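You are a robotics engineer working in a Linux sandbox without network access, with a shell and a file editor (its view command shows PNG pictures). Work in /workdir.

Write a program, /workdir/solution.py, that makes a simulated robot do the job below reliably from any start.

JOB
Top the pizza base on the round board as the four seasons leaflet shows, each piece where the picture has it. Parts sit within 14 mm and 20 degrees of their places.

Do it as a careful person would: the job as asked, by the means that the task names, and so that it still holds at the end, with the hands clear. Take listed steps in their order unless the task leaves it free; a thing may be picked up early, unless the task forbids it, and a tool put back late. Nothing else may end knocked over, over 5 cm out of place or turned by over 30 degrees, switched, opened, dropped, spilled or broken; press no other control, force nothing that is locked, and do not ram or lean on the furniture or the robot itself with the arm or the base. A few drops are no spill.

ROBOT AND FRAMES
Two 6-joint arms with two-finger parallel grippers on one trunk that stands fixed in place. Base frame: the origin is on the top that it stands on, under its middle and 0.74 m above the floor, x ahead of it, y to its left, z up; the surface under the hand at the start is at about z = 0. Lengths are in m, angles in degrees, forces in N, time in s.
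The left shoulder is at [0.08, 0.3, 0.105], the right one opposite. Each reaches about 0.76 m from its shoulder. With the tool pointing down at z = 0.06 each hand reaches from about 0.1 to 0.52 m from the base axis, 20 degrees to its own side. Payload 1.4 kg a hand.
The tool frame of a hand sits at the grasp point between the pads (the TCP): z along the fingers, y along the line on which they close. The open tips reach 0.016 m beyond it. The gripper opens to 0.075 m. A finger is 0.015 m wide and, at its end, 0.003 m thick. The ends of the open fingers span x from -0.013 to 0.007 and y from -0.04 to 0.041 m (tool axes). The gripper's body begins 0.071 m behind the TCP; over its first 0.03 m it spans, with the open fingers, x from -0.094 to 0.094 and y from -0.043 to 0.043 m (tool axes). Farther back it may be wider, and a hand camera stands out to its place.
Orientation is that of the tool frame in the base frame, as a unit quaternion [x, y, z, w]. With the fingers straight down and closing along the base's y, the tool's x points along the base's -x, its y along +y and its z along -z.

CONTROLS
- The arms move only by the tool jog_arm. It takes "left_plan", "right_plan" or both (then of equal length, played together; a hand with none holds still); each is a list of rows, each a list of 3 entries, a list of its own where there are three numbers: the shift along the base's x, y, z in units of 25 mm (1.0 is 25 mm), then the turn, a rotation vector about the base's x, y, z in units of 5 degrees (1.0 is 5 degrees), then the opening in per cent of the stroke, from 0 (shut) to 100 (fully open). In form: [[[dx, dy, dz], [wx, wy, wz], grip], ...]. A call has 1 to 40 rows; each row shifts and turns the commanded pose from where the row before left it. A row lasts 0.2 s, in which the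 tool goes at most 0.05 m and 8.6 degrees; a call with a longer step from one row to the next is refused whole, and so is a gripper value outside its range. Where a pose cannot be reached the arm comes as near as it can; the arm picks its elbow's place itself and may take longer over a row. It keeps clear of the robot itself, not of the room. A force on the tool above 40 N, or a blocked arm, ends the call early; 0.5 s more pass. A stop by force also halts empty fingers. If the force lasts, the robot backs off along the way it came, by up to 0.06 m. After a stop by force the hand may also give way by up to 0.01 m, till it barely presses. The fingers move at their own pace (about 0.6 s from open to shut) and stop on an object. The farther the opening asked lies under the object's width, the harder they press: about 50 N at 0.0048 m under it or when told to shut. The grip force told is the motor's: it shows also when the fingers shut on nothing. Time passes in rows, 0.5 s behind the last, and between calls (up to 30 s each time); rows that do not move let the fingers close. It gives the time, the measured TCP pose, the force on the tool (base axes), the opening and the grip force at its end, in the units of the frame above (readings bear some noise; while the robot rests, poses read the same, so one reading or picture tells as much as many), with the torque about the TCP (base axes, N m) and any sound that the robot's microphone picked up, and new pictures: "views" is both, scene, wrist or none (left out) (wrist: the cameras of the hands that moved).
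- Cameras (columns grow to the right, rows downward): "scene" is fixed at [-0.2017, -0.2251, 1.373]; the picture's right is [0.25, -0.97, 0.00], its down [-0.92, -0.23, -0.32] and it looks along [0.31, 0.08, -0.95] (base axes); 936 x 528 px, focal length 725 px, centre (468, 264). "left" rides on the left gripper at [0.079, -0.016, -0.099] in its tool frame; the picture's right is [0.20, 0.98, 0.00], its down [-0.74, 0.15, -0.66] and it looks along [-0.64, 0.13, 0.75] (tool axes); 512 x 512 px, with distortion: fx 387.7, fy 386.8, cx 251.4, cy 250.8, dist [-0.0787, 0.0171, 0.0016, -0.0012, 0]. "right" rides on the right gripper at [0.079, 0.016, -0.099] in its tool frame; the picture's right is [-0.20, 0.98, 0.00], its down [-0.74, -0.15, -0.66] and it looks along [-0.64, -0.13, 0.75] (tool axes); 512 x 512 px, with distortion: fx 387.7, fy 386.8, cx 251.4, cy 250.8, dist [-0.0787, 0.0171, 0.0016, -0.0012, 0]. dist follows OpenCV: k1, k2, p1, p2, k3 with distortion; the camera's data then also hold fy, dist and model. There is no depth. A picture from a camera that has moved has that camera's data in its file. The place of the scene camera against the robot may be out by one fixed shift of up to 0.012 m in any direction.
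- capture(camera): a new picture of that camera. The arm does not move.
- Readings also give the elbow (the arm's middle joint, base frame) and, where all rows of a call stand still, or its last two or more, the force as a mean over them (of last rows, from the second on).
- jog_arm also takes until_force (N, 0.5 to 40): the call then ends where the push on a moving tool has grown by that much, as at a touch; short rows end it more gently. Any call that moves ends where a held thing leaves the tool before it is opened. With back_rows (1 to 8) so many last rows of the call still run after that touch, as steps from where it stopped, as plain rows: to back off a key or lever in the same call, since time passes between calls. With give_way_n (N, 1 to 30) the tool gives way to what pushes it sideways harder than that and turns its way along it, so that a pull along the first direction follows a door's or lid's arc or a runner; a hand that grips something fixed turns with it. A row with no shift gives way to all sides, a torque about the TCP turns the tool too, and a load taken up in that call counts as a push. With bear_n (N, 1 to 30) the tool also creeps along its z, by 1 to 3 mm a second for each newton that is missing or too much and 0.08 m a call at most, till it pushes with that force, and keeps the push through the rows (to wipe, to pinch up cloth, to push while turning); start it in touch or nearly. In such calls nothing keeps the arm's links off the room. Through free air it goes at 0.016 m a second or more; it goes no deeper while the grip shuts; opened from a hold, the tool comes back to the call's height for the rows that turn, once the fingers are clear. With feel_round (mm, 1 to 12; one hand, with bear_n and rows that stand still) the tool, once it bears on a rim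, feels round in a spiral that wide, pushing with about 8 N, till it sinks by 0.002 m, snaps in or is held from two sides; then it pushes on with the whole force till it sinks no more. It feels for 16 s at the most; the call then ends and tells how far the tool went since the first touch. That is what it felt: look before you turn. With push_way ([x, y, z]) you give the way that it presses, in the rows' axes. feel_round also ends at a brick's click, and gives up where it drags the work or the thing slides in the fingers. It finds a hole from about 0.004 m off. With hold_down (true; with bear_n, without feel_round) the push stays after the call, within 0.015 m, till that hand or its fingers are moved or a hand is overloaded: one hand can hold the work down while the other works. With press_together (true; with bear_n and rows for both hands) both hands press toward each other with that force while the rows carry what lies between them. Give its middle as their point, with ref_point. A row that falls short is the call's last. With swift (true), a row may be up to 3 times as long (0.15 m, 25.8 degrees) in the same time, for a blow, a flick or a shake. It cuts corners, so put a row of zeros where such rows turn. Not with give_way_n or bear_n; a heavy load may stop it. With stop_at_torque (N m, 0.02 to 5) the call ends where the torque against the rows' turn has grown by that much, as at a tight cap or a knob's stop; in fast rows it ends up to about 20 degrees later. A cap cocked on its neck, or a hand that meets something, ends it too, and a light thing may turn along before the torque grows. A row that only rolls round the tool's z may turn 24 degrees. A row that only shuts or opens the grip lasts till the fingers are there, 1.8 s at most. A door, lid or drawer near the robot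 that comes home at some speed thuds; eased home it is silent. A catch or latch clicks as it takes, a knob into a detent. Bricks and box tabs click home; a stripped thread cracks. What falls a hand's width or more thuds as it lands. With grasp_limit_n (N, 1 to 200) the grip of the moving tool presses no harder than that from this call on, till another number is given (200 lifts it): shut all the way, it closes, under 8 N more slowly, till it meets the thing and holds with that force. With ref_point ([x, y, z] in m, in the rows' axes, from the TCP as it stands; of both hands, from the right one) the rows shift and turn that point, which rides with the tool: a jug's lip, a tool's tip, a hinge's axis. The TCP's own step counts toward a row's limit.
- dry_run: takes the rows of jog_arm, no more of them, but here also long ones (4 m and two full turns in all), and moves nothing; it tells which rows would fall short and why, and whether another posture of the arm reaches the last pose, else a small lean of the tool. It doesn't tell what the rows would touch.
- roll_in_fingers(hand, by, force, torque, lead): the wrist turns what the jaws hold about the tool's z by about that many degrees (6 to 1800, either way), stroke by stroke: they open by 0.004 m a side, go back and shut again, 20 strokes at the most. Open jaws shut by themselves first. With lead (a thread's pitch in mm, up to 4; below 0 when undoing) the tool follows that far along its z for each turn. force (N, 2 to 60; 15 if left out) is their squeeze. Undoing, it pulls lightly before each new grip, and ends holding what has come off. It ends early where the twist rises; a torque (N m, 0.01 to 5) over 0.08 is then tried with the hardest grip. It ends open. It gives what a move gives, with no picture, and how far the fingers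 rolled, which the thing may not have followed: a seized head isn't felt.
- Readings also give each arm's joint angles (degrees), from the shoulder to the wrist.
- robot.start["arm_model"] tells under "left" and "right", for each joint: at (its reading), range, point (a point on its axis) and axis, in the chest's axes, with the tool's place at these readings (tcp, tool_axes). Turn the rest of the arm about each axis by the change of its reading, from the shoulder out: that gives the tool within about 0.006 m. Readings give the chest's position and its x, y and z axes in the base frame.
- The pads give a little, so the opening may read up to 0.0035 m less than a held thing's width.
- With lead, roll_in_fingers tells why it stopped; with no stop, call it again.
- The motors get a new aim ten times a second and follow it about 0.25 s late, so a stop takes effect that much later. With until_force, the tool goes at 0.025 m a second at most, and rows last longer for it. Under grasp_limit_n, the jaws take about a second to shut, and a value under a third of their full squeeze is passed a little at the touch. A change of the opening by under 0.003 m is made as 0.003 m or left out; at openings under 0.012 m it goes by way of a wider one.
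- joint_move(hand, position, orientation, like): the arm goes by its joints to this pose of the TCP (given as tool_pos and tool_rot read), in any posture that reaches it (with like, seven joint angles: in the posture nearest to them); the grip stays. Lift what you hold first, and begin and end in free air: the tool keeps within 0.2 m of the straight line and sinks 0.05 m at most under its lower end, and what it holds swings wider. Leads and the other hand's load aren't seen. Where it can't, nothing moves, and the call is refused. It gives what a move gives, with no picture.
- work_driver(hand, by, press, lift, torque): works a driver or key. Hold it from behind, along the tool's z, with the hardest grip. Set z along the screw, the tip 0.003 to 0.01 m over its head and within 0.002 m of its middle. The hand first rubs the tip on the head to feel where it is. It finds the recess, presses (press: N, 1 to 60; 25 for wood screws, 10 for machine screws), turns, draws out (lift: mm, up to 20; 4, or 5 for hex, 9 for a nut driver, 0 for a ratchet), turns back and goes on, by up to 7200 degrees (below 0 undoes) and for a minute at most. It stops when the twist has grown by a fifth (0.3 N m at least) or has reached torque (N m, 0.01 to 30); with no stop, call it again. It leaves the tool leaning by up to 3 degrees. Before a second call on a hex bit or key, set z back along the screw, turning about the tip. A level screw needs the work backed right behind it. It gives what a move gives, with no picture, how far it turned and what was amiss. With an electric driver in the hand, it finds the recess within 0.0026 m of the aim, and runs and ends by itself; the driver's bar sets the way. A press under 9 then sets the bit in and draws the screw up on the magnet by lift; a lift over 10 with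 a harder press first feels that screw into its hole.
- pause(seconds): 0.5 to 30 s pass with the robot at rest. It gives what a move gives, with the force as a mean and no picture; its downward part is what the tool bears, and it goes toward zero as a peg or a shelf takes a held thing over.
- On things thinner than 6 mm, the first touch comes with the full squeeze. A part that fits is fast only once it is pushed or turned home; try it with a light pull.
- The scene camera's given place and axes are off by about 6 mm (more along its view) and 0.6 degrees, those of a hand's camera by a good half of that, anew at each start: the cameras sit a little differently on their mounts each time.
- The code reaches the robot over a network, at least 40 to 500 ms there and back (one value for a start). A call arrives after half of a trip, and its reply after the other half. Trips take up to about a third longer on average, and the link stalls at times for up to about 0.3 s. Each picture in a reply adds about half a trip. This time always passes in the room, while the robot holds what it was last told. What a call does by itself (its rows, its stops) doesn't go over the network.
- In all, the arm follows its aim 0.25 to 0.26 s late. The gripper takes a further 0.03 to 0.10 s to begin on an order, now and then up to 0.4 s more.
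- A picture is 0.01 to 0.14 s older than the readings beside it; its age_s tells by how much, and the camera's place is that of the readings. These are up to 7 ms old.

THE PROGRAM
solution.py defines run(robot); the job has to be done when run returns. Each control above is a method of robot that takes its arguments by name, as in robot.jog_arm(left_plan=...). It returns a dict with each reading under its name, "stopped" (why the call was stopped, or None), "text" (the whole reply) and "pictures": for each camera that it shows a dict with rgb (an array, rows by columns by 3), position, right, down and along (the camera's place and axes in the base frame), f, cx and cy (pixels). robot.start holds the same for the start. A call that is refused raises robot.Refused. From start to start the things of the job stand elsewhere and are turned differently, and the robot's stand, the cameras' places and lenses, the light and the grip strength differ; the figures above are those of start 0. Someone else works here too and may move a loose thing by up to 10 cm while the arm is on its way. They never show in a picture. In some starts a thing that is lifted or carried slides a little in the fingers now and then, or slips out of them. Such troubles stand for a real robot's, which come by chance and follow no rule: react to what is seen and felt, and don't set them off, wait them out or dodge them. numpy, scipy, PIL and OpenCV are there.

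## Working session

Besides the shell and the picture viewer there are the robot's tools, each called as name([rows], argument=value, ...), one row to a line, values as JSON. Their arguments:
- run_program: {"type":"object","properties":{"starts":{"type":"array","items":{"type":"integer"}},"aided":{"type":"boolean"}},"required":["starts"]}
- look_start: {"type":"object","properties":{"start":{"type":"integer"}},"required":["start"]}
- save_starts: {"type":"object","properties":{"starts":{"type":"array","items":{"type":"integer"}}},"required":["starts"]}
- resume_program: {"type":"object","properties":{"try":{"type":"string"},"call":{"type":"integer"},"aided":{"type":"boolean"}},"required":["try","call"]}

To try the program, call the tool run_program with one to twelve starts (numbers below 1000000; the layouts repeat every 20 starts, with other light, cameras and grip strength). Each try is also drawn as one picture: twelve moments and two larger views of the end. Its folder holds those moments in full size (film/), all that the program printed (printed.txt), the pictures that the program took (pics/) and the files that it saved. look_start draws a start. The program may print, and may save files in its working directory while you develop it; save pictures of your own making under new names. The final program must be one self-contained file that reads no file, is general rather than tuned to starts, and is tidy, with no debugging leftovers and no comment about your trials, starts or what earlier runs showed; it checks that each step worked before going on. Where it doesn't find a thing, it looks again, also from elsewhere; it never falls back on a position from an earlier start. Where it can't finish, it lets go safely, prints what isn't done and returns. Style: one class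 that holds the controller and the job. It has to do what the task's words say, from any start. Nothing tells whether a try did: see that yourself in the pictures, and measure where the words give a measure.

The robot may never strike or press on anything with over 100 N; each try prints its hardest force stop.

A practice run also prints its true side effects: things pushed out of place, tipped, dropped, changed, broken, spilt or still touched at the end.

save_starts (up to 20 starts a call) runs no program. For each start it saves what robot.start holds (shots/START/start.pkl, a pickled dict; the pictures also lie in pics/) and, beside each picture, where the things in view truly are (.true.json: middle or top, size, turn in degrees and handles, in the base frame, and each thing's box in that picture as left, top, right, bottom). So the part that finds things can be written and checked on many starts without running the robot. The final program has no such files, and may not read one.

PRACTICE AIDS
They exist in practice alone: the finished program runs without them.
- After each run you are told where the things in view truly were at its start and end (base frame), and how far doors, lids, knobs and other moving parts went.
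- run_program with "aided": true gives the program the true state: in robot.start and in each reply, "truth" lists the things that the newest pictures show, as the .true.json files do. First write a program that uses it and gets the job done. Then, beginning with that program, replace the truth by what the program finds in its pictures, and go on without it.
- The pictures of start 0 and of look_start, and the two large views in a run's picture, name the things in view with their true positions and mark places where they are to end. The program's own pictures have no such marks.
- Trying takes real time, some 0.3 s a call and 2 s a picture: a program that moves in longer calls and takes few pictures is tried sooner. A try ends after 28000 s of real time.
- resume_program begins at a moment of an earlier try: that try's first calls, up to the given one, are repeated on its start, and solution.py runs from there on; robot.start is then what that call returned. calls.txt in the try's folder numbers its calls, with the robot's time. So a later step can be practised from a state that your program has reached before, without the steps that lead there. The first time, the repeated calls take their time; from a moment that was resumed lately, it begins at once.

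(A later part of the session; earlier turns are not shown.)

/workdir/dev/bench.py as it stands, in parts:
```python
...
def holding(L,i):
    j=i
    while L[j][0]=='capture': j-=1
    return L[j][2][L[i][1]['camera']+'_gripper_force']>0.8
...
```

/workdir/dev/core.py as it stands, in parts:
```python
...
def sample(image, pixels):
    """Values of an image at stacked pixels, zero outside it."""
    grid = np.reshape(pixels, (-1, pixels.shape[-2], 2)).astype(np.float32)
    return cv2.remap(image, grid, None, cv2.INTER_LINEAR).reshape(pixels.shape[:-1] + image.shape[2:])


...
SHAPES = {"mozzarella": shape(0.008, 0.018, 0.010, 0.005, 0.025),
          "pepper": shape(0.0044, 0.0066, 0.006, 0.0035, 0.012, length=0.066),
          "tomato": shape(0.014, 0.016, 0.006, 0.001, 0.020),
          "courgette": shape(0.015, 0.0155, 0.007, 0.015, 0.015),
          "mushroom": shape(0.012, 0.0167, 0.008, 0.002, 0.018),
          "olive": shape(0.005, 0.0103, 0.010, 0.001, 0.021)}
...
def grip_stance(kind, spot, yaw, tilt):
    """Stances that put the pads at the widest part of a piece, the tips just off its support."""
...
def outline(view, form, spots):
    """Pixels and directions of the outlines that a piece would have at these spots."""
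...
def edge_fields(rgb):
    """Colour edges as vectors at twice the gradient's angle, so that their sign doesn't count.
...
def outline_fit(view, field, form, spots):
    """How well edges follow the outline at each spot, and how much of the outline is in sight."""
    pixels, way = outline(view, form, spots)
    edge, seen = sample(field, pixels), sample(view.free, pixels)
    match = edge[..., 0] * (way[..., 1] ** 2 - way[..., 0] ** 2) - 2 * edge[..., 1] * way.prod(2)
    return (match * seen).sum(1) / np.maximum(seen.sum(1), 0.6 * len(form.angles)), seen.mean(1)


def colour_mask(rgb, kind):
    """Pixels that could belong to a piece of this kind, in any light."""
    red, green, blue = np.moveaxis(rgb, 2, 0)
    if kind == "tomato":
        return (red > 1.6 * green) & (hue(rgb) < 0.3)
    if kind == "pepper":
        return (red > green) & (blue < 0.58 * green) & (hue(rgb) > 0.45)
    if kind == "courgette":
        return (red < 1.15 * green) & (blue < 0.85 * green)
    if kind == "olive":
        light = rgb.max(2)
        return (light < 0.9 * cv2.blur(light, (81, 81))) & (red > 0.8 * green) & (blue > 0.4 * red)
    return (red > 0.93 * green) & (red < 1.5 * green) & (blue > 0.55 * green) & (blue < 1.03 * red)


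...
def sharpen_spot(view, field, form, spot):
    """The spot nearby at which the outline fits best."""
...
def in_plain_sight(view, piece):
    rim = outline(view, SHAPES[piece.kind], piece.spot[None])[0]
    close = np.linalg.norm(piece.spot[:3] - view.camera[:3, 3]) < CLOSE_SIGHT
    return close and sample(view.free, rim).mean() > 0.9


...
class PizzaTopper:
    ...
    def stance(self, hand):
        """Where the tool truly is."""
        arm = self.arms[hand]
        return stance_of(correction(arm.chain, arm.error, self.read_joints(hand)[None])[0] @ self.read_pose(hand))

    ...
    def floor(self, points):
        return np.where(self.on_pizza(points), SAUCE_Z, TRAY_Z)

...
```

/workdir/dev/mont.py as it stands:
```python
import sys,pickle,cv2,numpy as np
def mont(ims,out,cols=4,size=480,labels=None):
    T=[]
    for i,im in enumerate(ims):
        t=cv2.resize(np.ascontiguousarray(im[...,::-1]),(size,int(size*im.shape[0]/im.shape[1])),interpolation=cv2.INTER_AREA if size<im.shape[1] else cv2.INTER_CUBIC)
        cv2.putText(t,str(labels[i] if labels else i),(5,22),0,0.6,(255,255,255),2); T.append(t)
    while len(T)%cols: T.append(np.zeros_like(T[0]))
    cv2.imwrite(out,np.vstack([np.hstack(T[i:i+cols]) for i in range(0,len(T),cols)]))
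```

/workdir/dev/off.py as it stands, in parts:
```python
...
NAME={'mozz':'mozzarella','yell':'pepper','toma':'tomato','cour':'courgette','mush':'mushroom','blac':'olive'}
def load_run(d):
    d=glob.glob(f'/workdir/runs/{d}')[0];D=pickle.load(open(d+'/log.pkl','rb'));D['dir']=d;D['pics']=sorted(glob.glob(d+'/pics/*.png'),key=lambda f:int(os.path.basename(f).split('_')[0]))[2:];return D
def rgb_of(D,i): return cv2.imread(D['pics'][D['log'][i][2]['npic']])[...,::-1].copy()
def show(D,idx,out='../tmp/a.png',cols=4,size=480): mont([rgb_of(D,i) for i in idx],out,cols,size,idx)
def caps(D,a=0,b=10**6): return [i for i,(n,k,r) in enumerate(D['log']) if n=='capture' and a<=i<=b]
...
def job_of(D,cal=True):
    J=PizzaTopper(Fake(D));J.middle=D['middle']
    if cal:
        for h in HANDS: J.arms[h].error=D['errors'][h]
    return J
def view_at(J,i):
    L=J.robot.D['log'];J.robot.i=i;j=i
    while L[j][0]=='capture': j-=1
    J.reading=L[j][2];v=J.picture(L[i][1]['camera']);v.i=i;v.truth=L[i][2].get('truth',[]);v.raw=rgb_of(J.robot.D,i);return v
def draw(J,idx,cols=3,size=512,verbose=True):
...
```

run_program(starts=[3], aided=true)

```text
start 3: the program ran to its end; ended at 16 s after 43 calls; force stops 0; side effects: none; picture: runs/018_start3/film.png
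truly, at the start (base frame, m): mozzarella ball middle [0.2, -0.363, 0.017], turned -87.0 degrees; yellow pepper strip middle [0.21, 0.373, 0.01], turned -90.0 degrees; yellow pepper strip middle [0.21, 0.257, 0.01], turned -90.0 degrees; yellow pepper strip middle [0.265, 0.373, 0.01], turned -90.0 degrees; yellow pepper strip middle [0.265, 0.257, 0.01], turned -90.0 degrees; tomato half middle [0.425, 0.39, 0.014], turned -90.0 degrees; tomato half middle [0.425, 0.315, 0.014], turned -90.0 degrees; tomato half middle [0.425, 0.24, 0.014], turned -90.0 degrees; courgette round middle [0.387, -0.279, 0.012], turned -87.0 degrees; courgette round middle [0.39, -0.354, 0.012], turned -87.0 degrees; courgette round middle [0.393, -0.429, 0.012], turned -87.0 degrees; mushroom cap middle [0.345, 0.39, 0.013], turned -90.0 degrees; mushroom cap middle [0.345, 0.315, 0.013], turned -90.0 degrees; mushroom cap middle [0.345, 0.24, 0.013], turned -90.0 degrees; black olive middle [0.286, -0.272, 0.015], turned -87.0 degrees; black olive middle [0.289, -0.33, 0.015], turned -87.0 degrees
truly, at the end (base frame, m): mozzarella ball middle [0.2, -0.363, 0.017], turned -87.0 degrees; yellow pepper strip middle [0.21, 0.373, 0.01], turned -90.0 degrees; yellow pepper strip middle [0.21, 0.257, 0.01], turned -90.0 degrees; yellow pepper strip middle [0.265, 0.373, 0.01], turned -90.0 degrees; yellow pepper strip middle [0.265, 0.257, 0.01], turned -90.0 degrees; tomato half middle [0.425, 0.39, 0.014], turned -90.0 degrees; tomato half middle [0.425, 0.315, 0.014], turned -90.0 degrees; tomato half middle [0.425, 0.24, 0.014], turned -90.0 degrees; courgette round middle [0.387, -0.279, 0.012], turned -87.0 degrees; courgette round middle [0.39, -0.354, 0.012], turned -87.0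 degrees; courgette round middle [0.393, -0.429, 0.012], turned -87.0 degrees; mushroom cap middle [0.345, 0.39, 0.013], turned -90.0 degrees; mushroom cap middle [0.345, 0.315, 0.013], turned -90.0 degrees; mushroom cap middle [0.345, 0.24, 0.013], turned -90.0 degrees; black olive middle [0.286, -0.272, 0.015], turned -87.0 degrees; black olive middle [0.289, -0.33, 0.015], turned -87.0 degrees
eet the robot's body; short by 0.007 m and 0.0 degrees; no clear p
0.07 0 90 right hand would fall short: row 26, 27, 28, 29, 30, 31, 32, 33 (row 26: the arm would meet the robot's body; short by 0.008 m and 0.0 degrees; no cle
0.07 10 0 right hand would fall short: row 18, 19, 20, 21, 22, 23, 24, 25, 26, 27, 28, 29, 30, 31, 32, 33 (row 18: the arm would meet the robot's body; short by
0.07 10 -30 right hand would fall short: row 32, 33 (row 32: the arm would meet the robot's body; short by 0.006 m and 0.0 degrees; no clear posture reaches the l
0.07 10 -60 right hand would fall short: row 26, 27, 28, 29, 30, 31, 32, 33 (row 26: the arm would meet the robot's body; short by 0.007 m and 0.0 degrees; no cle
0.07 10 -90 right hand would fall short: row 25, 26, 27, 28, 29, 30, 31, 32, 33 (row 25: the arm would meet the robot's body; short by 0.005 m and 0.0 degrees; no
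0.07 10 30 right hand would fall short: row 20, 21, 22, 23, 24, 25, 26, 27, 28, 29, 30, 31, 32, 33 (row 20: the arm would meet the robot's body; short by 0.003 m
0.07 10 60 right hand would fall short: row 25, 26, 27, 28, 29, 30, 31, 32, 33 (row 25: the arm would meet the robot's body; short by 0.004 m and 0.0 degrees; no
0.07 10 90 right hand would fall short: row 25, 26, 27, 28, 29, 30, 31, 32, 33 (row 25: the arm would meet the robot's body; short by 0.004 m and 0.0 degrees; no
0.07 20 0 right hand would fall short: row 13, 14, 15, 16, 17, 18, 19, 20, 21, 22, 23, 24, 25, 26, 27, 28, 29, 30, 31, 32, 33 (row 13: the arm would meet the ro
0.07 20 -30 right hand would fall short: row 30, 31, 32, 33 (row 30: the arm would meet the robot's body; short by 0.004 m and 0.0 degrees; no clear posture reach
0.07 20 -60 right hand would fall short: row 24, 25, 26, 27, 28, 29, 30, 31, 32, 33 (row 24: the arm would meet the robot's body; short by 0.003 m and 0.0 degrees
0.07 20 -90 right hand would fall short: row 25, 26, 27, 28, 29, 30, 31, 32, 33 (row 25: the arm would meet the robot's body; short by 0.005 m and 0.0 degrees; no
0.07 20 30 right hand would fall short: row 18, 19, 20, 21, 22, 23, 24, 25, 26, 27, 28, 29, 30, 31, 32, 33 (row 18: the arm would meet the robot's body; short by
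0.07 20 60 right hand would fall short: row 24, 25, 26, 27, 28, 29, 30, 31, 32, 33 (row 24: the arm would meet the robot's body; short by 0.007 m and 0.0 degrees
0.07 20 90 right hand would fall short: row 25, 26, 27, 28, 29, 30, 31, 32, 33 (row 25: the arm would meet the robot's body; short by 0.004 m and 0.0 degrees; no
```

```bash
cd /workdir; head -3 runs/018_start3/printed.txt | cut -c1-700; python - <<'E'
import re
for l in open('runs/018_start3/printed.txt'):
    m=re.match(r'(0\.\d+) (\d+) (-?\d+) .*?row (\d+)',l)
    if m: print(m[1],m[2],m[3],245-5*int(m[4]),'body' if 'body' in l else '',end=' | ')
E
```

```text
dict_keys(['stopped', 'text', 'right hand would fall short', 'truth', 'pictures'])
right hand would fall short: row 18, 19, 20, 21, 22, 23, 24, 25, 26, 27, 28, 29, 30, 31, 32, 33 (row 18: the arm would meet the robot's body; short by 0.007 m and 0.0 degrees; no clear posture reaches the last pose from here)
0.024 0 -30 right hand would fall short: row 32, 33 (row 32: the arm would meet the robot's body; short by 0.003 m and 0.0 degrees; no clear posture reaches the l
0.024 0 -30 85 body | 0.024 0 -60 115 body | 0.024 0 -90 125 body | 0.024 0 30 150 body | 0.024 0 60 115 body | 0.024 0 90 125 body | 0.024 10 0 180  | 0.024 10 -30 110 body | 0.024 10 -60 125 body | 0.024 10 -90 125 body | 0.024 10 30 160 body | 0.024 10 60 125 body | 0.024 10 90 125 body | 0.024 20 0 195  | 0.024 20 -30 115 body | 0.024 20 -60 130 body | 0.024 20 -90 125 body | 0.024 20 30 175  | 0.024 20 60 125 body | 0.024 20 90 125 body | 0.07 0 0 130 body | 0.07 0 -30 80 body | 0.07 0 -60 110 body | 0.07 0 -90 120 body | 0.07 0 30 125 body | 0.07 0 60 110 body | 0.07 0 90 115 body | 0.07 10 0 155 body | 0.07 10 -30 85 body | 0.07 10 -60 115 body | 0.07 10 -90 120 body | 0.07 10 30 145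 body | 0.07 10 60 120 body | 0.07 10 90 120 body | 0.07 20 0 180  | 0.07 20 -30 95 body | 0.07 20 -60 125 body | 0.07 20 -90 120 body | 0.07 20 30 155 body | 0.07 20 60 125 body | 0.07 20 90 120 body | 
```

```bash
cd /workdir/dev; python - <<'E'
from off import *
def dump(run,a,b):
    D=load_run(run);print(run)
    for i in range(a,b):
        n,k,r=D['log'][i]
        if n=='capture': print(i,'cap');continue
        h='left' if 'left_plan' in k else 'right'
        print(i,h[0],len(k.get(h+'_plan',[])),np.array(r[h+'_tool_pos'])*1e3,r[h+'_force'],r[h+'_finger_gap'],r[h+'_gripper_force'],(r['stopped'] or '')[:60],[l for l in r['text'].split('\n') if not l.startswith(('left','right','t:','chest','stopped'))])
dump('017_start7',147,152);dump('017_start7',200,206);dump('008_start13',87,92);dump('008_start4',107,112)
dump('017_start5',231,240);dump('017_start5',340,348)
E
grep -A2 STOPPED ../runs/017_start5/dev.txt | cut -c1-150;  grep -A1 STOPPED ../runs/017_start7/dev.txt | cut -c1-150
```

```text
017_start7
147 l 5 [341.8 -21.1  42.3] [1.2, -1.7, 0.1] 0.0126 5.7  []
148 l 3 [342.6 -21.6  40. ] [-1.8, 1.5, -1.1] 0.0126 5.5  []
149 l 3 [342.2 -21.8  39.2] [0.2, -0.9, 2.5] 0.0126 5.3 stopped in row 3 (left hand): the force on the tool changed  []
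150 l 3 [342.1 -21.9  39.3] [0.0, -0.4, 0.1] 0.0226 0.1  []
151 l 6 [342.6 -21.4  75.9] [-1.9, 1.5, -1.0] 0.0226 0.1  []
017_start7
200 cap
201 l 3 [388.3  -3.2  66.9] [2.0, -1.7, 0.4] 0.0304 3.6  []
202 l 5 [389.9  -4.6  42.9] [-0.4, 0.1, 0.0] 0.0304 4.1  []
203 l 3 [389.2  -4.3  39. ] [2.7, -2.0, 2.3] 0.0304 3.1 stopped in row 3 (left hand): the force on the tool changed  []
204 l 3 [389.2  -4.3  38.9] [0.2, -0.2, 0.8] 0.0414 0.2  []
205 l 6 [389.8  -3.2  74.9] [-1.1, 2.1, -1.4] 0.0414 0.0  []
008_start13
87 r 3 [ 466.2 -153.1   66.9] [2.9, 2.0, 2.1] 0.0123 6.6  []
88 r 5 [ 466.5 -151.2   46.3] [-0.5, -0.4, 0.5] 0.0123 6.1  []
89 r 3 [ 466.6 -152.4   40.8] [-2.1, -1.1, 1.4] 0.0123 6.8 stopped in row 3 (right hand): the force on the tool changed []
90 r 3 [ 466.7 -152.5   40.9] [-0.7, -0.5, 0.8] 0.0224 0.0  []
91 r 5 [ 465.8 -153.2   73.3] [-0.7, -0.3, 0.4] 0.0224 0.1  []
008_start4
107 l 3 [390.5 -36.   45.5] [3.5, -3.1, 5.0] 0.0126 5.2  []
108 l 3 [390.  -36.4  45.1] [3.1, -2.6, 6.4] 0.0126 6.0  []
109 l 3 [390.  -36.5  45.5] [0.3, -0.3, 3.2] 0.0126 5.9 stopped in row 3 (left hand): the force on the tool changed  []
110 l 3 [389.8 -36.1  45.4] [1.4, -0.4, 1.0] 0.0226 0.0  []
111 l 5 [389.9 -36.7  80.4] [-1.8, 3.1, -0.8] 0.0226 0.1  []
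017_start5
231 r 3 [ 403.4 -493.4   23.6] [2.3, -0.7, 0.8] 0.0455 0.1  []
232 r 3 [ 403.3 -493.8   24.6] [2.4, -1.0, -0.1] 0.0455 0.1  []
233 r 3 [ 403.3 -493.8   24.5] [2.3, -1.9, -0.8] 0.0326 0.0  []
234 r 3 [ 403.3 -493.6   24.2] [0.5, -1.2, 0.0] 0.0304 5.7 stopped in row 3 (right hand): the held thing left the tool; []
235 r 7 [ 404.6 -494.2   72.3] [0.6, -0.8, -0.3] 0.0304 5.4  []
236 r 15 [ 436.9 -152.2   75.9] [0.8, -0.2, -0.1] 0.0304 5.3  []
237 cap
238 r 3 [ 435.6 -152.8   69.9] [-0.2, -0.1, 0.0] 0.0304 5.6  []
239 r 5 [ 436.2 -151.9   44.8] [-0.2, -0.9, 0.8] 0.0304 5.0  []
017_start5
340 r 4 [ 307.1 -500.6   33.6] [0.2, -0.4, 0.6] 0.0349 0.1  []
341 r 3 [ 306.2 -499.6   28.2] [0.1, -0.1, 1.4] 0.0349 0.0  []
342 r 3 [ 305.7 -499.6   28. ] [0.7, -0.6, 1.1] 0.022 0.1  []
343 r 3 [ 306.1 -499.2   27.9] [-0.4, -0.6, 1.1] 0.0196 4.3 stopped in row 3 (right hand): the held thing left the tool; []
344 r 7 [ 307.  -499.7   75.2] [0.6, 0.0, -1.5] 0.0196 4.4  []
345 r 17 [ 267.6 -147.7   78.8] [1.7, 1.2, 0.2] 0.0196 3.9  []
346 cap
347 r 3 [ 270.1 -147.9   73.9] [0.6, -0.1, 0.5] 0.0196 4.2  []
234 STOPPED stopped in row 3 (right hand): the held thing left the tool; the commanded pose is now the measured one
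243 [226] g30.4/5.7x1 courgette right  [ 419. -504.] 1.3 [  5. -30. -23.] -> cour [0.3 1.1] 1.19
260 [244] g30.2/5.8x1 courgette right  [ 422. -354.] 2.5 [  0.  -9. -42.] -> cour [2.5 0.2] 1.19
--
343 STOPPED stopped in row 3 (right hand): the held thing left the tool; the commanded pose is now the measured one
352 [337] g19.6/4.3x1 olive right  [ 319. -513.] 0.9 [  0. -39.  22.] -> oliv [0.8 0.1] 1.08
368 [353] g20.2/2.9x1 olive right  [ 322. -338.] 0.6 [ 0. -8. 10.] -> oliv [2.  0.2] 1.09
149 STOPPED stopped in row 3 (left hand): the force on the tool changed by as much as was asked; the commanded pose now lies on the row's line, as far
152 [136] g12.6/6.0x1 pepper left  [273. 272.] 2.6 [  0. -91. -90.] -> pepp [-0.2 -0.8] 1.14
--
203 STOPPED stopped in row 3 (left hand): the force on the tool changed by as much as was asked; the commanded pose now lies on the row's line, as far
206 [188] g30.4/4.4x2 tomato left  [433. 140.] 2.0 [   5.  -23. -102.] -> toma [ 0.4 -0.1] 1.07
```

```bash
cd /workdir/dev; cat > held.py <<'E'
from off import *
import sys
for run in sys.argv[1:]:
    D=load_run(run);J=job_of(D);L=D['log'];out=[]
    for i in caps(D,60):
        h=L[i][1]['camera'];J.reading=L[i-1][2]
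        if L[i-1][0]!='jog_arm' or J.reading[h+'_gripper_force']<0.8: continue
        st=J.stance(h)
        T=[t for t in L[i][2]['truth'] if t['foot_top_z'][0]>0.035 and t['name'][:4] in NAME]
        if not T: out.append('none');continue
        t=T[0];k=NAME[t['name'][:4]]
        g=grip_stance(k,np.zeros(4),st[3],st[4])
        out.append(f"{k[:2]}{h[0]}{np.degrees(st[4]):.0f}:{(t['foot_top_z'][0]-(st[2]-g[2]))*1e3:.0f}"+(f"t{t['tilt']}" if t['tilt'] else ''))
    print(run,*out)
E
python held.py 008_start0 008_start13 008_start18 008_start4 017_start2 017_start5 017_start7
```

```text
008_start0 mor0:-0t1 per15:1 per10:-1t1 pel10:1t1 pel6:-1t1 tol15:-0t1 tol20:7t2 tor5:1 tol10:-1t1 cor0:2t1 cor0:3 cor-0:-0 mul5:1 mul1:0t1 mul1:0t1 none none olr-0:1 olr5:0
008_start13 mor0:2t1 per9:-3t2 per10:-1t1 pel25:4 pel15:2 tol25:2 tol20:3 tor10:-0 cor-0:1 cor9:-1t1 cor5:1t1 mul15:2t1 mul10:2t1 mul5:1t1 none none olr-0:-2t3 olr5:1t2
008_start18 mor10:-0 pel10:2t1 pel10:2 pel0:0 pel0:-1t1 tol5:-1t1 tol10:2t1 tol5:3t1 cor10:1 cor20:1t1 cor5:-0t1 mul5:1t1 mul-0:1 mul-0:1 none none olr5:2t1 olr5:1
008_start4 mor15:0t1 pel10:-0t1 pel5:-1t1 pel1:1t1 pel0:1 tol-1:1t1 tol5:2 tol5:-0 cor15:1t1 cor20:-2 cor10:-0t1 mul0:1t1 mul-0:1 mul-0:1 none none olr0:1t1 olr5:1
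017_start2 mor0:0 per15:-1 per15:2 pel5:0t1 pel0:0 tol10:1t1 tol20:2t1 tol5:0t2 cor0:2 cor1:1t1 cor0:2t1 mul5:1 mul0:2t1 mul0:0 none none olr0:-1 olr5:2t1
017_start5 mor0:1t1 per20:2t1 per14:4 pel5:1 pel5:2t1 tol15:1t1 tol20:1 tol5:0t1 cor-0:0t1 cor5:3 cor-0:2t1 mul5:1t1 mul0:2 mul0:1 none none olr-0:2 olr5:1
017_start7 mor-0:1t1 per15:1 per10:2t1 pel5:1t1 pel0:-0 tol10:-0 tol20:1 tol5:1t1 cor-0:0t1 cor5:2 cor0:1t1 mul5:0t1 mul0:1t1 mul0:0 none none olr0:1 olr5:1t1
```

```bash
cd /workdir/dev; python - <<'E'
from off import *
D=load_run('017_start2');J=job_of(D)
v=view_at(J,79);form=SHAPES['pepper']
clear,steep=edge_fields(v.rgb)
col=colour_mask(v.rgb,'pepper').astype(np.float32)*v.free
spot=np.array([.217,.1581,.004,np.pi/2])
print(outline_fit(v,clear,form,spot[None]))
s2=sharpen_spot(v,steep,form,spot);print(s2*1e3,outline_fit(v,clear,form,s2[None]))
rim=outline(v,form,s2[None])[0];inside = rim.mean(1) + (rim - rim.mean(1)) * np.reshape([0.3, 0.7], (2, 1, 1))
print('tint',sample(col,inside).sum()/sample(v.free,inside).sum())
print(v.rgb[80,390:440:3].round().tolist())
mont([v.raw,np.dstack([col*255]*3).astype(np.uint8)],'../tmp/a.png',2,512,[0,1])
E
sed -n 4,10p ../runs/017_start2/dev.txt | cut -c1-150
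```

```text
(array([0.69]), array([1.]))
[ 217.01  159.9     4.   1586.8 ] (array([0.8]), array([1.]))
tint 0.250244140625
[[160.0, 149.0, 113.0], [126.0, 136.0, 138.0], [128.0, 139.0, 143.0], [130.0, 141.0, 145.0], [132.0, 144.0, 147.0], [135.0, 146.0, 150.0], [136.0, 150.0, 152.0], [138.0, 153.0, 156.0], [139.0, 153.0, 157.0], [142.0, 157.0, 160.0], [143.0, 157.0, 161.0], [144.0, 158.0, 161.0], [143.0, 159.0, 161.0], [145.0, 159.0, 163.0], [143.0, 158.0, 162.0], [144.0, 159.0, 161.0], [143.0, 158.0, 162.0]]
77 [61] g35.5/2.3x1 mozzarella right  [ 209. -431.] 0.0 [  0. -41.  35.] -> mozz [1.6 2.2] 1.20
79   FORGET pepper [217.  158.1]
93 [78] g12.7/2.2x1 pepper right  [272. 158.] 2.0 [15. 90.  0.] -> pepp [2.3 2.2] 1.13
93   SEARCH pepper
132   searched True
150 [133] g12.7/3.0x1 pepper right  [216. 157.] 3.0 [15. 90. 90.] -> pepp [-0.1 -0.3] 1.08
167 [151] g12.7/4.8x1 pepper left  [217. 274.] 3.3 [  5. -90.   0.] -> pepp [1.  1.4] 1.14
```

View /workdir/tmp/a.png

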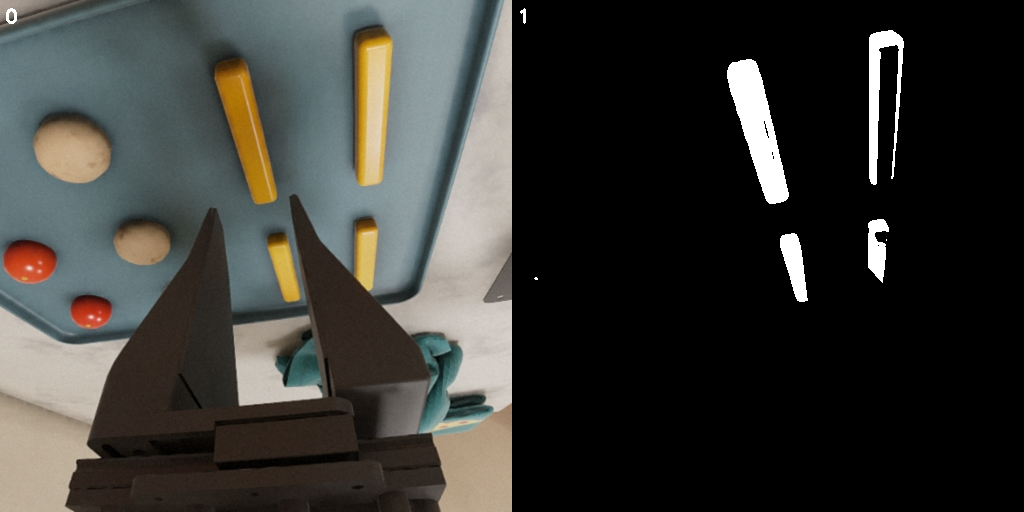

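```bash
cd /workdir/dev; python - <<'E'
s=open('core.py').read()
def rep(a,b,n=1):
    global s
    assert s.count(a)==n,(a,s.count(a));s=s.replace(a,b)
rep("(blue < 0.58 * green)","(blue < 0.76 * green)")
open('core.py','w').write(s)
E
python bench.py 008_start0 008_start13 008_start18 008_start4 017_start2 017_start5 017_start7 017_start1| grep -v "WRONG mu\|WRONG mo"; python - <<'E'
from off import *
D=load_run('017_start2');J=job_of(D)
c=caps(D,94,104);draw(J,c[:4],4,400)
E
```

```text
008_start0 137 WRONG courgette is mushroom 1.05 r0.26
{'courgette': (37, 0.95), 'olive': (23, 0.97), 'mozzarella': (18, 1.08), 'pepper': (50, 0.87), 'tomato': (42, 0.93), 'mushroom': (40, 0.98)}
008_start13 162 miss pepper [ 470. -152.]
008_start13 179 miss tomato [ 435. -108.]
008_start13 281 miss pepper [393. -73.]
008_start13 380 miss olive [ 311. -188.]
{'courgette': (34, 0.89), 'olive': (18, 0.93), 'mozzarella': (10, 0.95), 'mushroom': (38, 0.91), 'tomato': (33, 0.91), 'pepper': (37, 0.91)}
008_start18 334 miss pepper [392. -25.]
{'courgette': (33, 0.98), 'olive': (17, 0.94), 'mozzarella': (13, 1.04), 'pepper': (36, 0.94), 'tomato': (29, 0.9), 'mushroom': (28, 1.01)}
008_start4 82 miss pepper [256. 423.]
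{'courgette': (33, 1.01), 'olive': (18, 0.98), 'mozzarella': (12, 1.03), 'pepper': (37, 0.96), 'tomato': (28, 0.91), 'mushroom': (32, 0.92)}
017_start2 23 miss olive [ 295. -419.]
017_start2 79 miss pepper [210. 157.]
{'olive': (19, 1.01), 'mozzarella': (16, 1.08), 'courgette': (33, 0.94), 'tomato': (36, 0.93), 'pepper': (44, 0.9), 'mushroom': (38, 1.0)}
017_start5 280 miss pepper [ 267. -100.]
017_start5 300 miss mushroom [299. -57.]
017_start5 319 miss pepper [344. -25.]
017_start5 336 miss pepper [ 266. -100.]
017_start5 354 miss olive [ 306. -341.]
017_start5 354 miss olive [ 304. -399.]
017_start5 386 miss courgette [ 391. -193.]
017_start5 392 miss pepper [ 418. -100.]
{'pepper': (38, 0.95), 'courgette': (32, 0.91), 'mozzarella': (13, 1.1), 'olive': (16, 0.99), 'mushroom': (32, 1.01), 'tomato': (28, 0.94)}
017_start7 168 miss pepper [ 416. -100.]
{'mozzarella': (12, 1.07), 'olive': (14, 1.01), 'courgette': (27, 0.91), 'tomato': (30, 0.91), 'pepper': (38, 0.95), 'mushroom': (33, 1.02)}
{'courgette': (26, 1.11), 'olive': (20, 1.05), 'mozzarella': (13, 1.17), 'pepper': (12, 1.13), 'tomato': (7, 1.13), 'mushroom': (11, 1.04)}
95 mozz[349. -96.]1.16 pepp[422. -96.]1.06 pepp[474. -47.]0.83? pepp[ 426. -209.]0.82? pepp[411.  24.]0.79? toma[ 551. -187.]0.73? toma[ 551. -222.]0.67?
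97 mush[347. -89.]1.04 pepp[421. -97.]0.90 pepp[477. -69.]0.79? pepp[ 460. -172.]0.77?
99 mozz[349. -98.]1.22 pepp[421. -96.]1.11 pepp[ 464. -165.]0.86? pepp[ 376. -228.]0.82? pepp[412.  20.]0.77? toma[559. -15.]0.69? toma[553.  25.]0.68?
101 mozz[349. -96.]1.20? toma[429. 141.]1.15 pepp[426. -95.]1.11 pepp[ 468. -152.]0.85? pepp[379.  34.]0.84? pepp[474. -53.]0.80?
```

View /workdir/tmp/a.png

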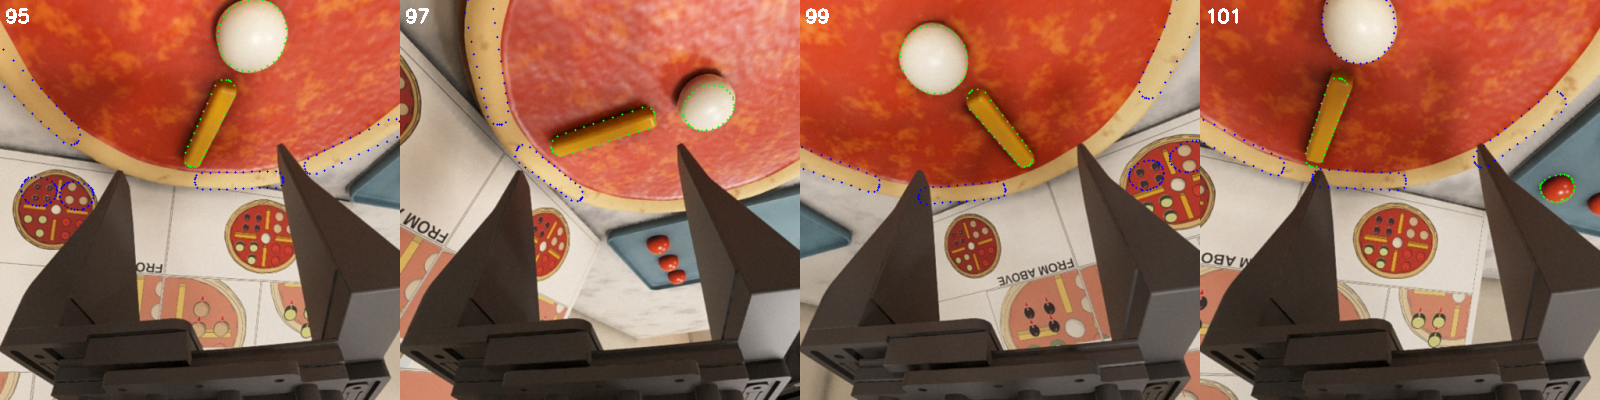

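```bash
cd /workdir/dev; sed -i 's/(blue < 0.76 \* green)/(blue < 0.58 * green)/' core.py; cat > col.py <<'E'
from off import *
import sys,collections
from multiprocessing import Pool
from bench import holding
def one(run):
    D=load_run(run);J=job_of(D);L=D['log'];S=collections.defaultdict(list);M=collections.defaultdict(list)
    for i in caps(D):
        if holding(L,i): continue
        T=[t for t in L[i][2]['truth'] if t['name'][:4] in('mozz','mush')]
        if not T: continue
        v=view_at(J,i);clear,steep=edge_fields(v.rgb)
        for t in T:
            k=NAME[t['name'][:4]];sp=np.r_[t['centre'][:2],J.floor(np.array(t['centre'])),0]
            if not in_plain_sight(v,Record(kind=k,spot=sp)): continue
            f={}
            for kk in ('mozzarella','mushroom'):
                s=sp
                for _ in range(2): s=sharpen_spot(v,steep,SHAPES[kk],s)
                f[kk]=(outline_fit(v,clear,SHAPES[kk],s[None])[0][0],s)
            rim=outline(v,SHAPES[k],f[k][1][None])[0];inside = rim.mean(1) + (rim - rim.mean(1)) * np.reshape([0.2, 0.5], (2, 1, 1))
            c=sample(v.rgb,inside).mean((0,1))
            S[(k[:4],v.hand[0])].append(c[2]/c[0]);M[k[:4]].append(f['mozzarella'][0]-f['mushroom'][0])
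    return run+' '+' '.join(f"{k[0]}{k[1]} {min(s):.2f}-{max(s):.2f}" for k,s in sorted(S.items()))+' | fitdiff '+' '.join(f"{k} {min(s):.2f}..{np.median(s):.2f}..{max(s):.2f}" for k,s in sorted(M.items()))
cv2.setNumThreads(1)
for o in Pool(2).imap(one,sys.argv[1:]): print(o)
E
python col.py 008_start0 008_start13 008_start18 008_start4 017_start1 017_start2 017_start3 017_start5 017_start6 017_start7
```

```text
008_start0 mozzl 0.74-0.87 mozzr 0.84-0.92 mushl 0.63-0.78 mushr 0.56-0.76 | fitdiff mozz 0.19..0.38..0.49 mush -0.33..-0.23..-0.10
008_start13 mozzl 0.65-0.88 mozzr 0.89-0.98 mushl 0.51-0.78 mushr 0.69-0.79 | fitdiff mozz 0.08..0.14..0.42 mush -0.32..-0.21..-0.10
008_start18 mozzl 0.82-0.83 mozzr 0.68-0.82 mushl 0.54-0.72 | fitdiff mozz 0.08..0.19..0.42 mush -0.44..-0.27..-0.18
008_start4 mozzl 0.90-0.90 mozzr 0.69-0.81 mushl 0.69-0.77 | fitdiff mozz 0.08..0.24..0.36 mush -0.31..-0.24..-0.16
017_start1 mozzr 0.88-0.89 | fitdiff mozz 0.17..0.20..0.22
017_start2 mozzl 0.74-0.93 mozzr 0.84-0.89 mushl 0.62-0.86 mushr 0.62-0.73 | fitdiff mozz 0.20..0.35..0.45 mush -0.37..-0.24..-0.10
017_start3 mozzr 0.87-0.87 mushl 0.66-0.68 | fitdiff mozz 0.13..0.15..0.17 mush -0.19..-0.15..-0.13
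017_start5 mozzl 0.79-0.79 mozzr 0.74-0.80 mushl 0.18-0.71 mushr 0.35-0.62 | fitdiff mozz -0.17..0.42..0.89 mush -0.28..-0.17..0.61
017_start6 mozzr 0.82-0.82 mushl 0.68-0.69 | fitdiff mozz 0.09..0.12..0.18 mush -0.89..-0.38..-0.32
017_start7 mozzl 0.88-0.88 mozzr 0.84-0.90 mushl 0.59-0.84 mushr 0.55-0.72 | fitdiff mozz 0.08..0.22..0.43 mush -0.32..-0.24..-0.05
```

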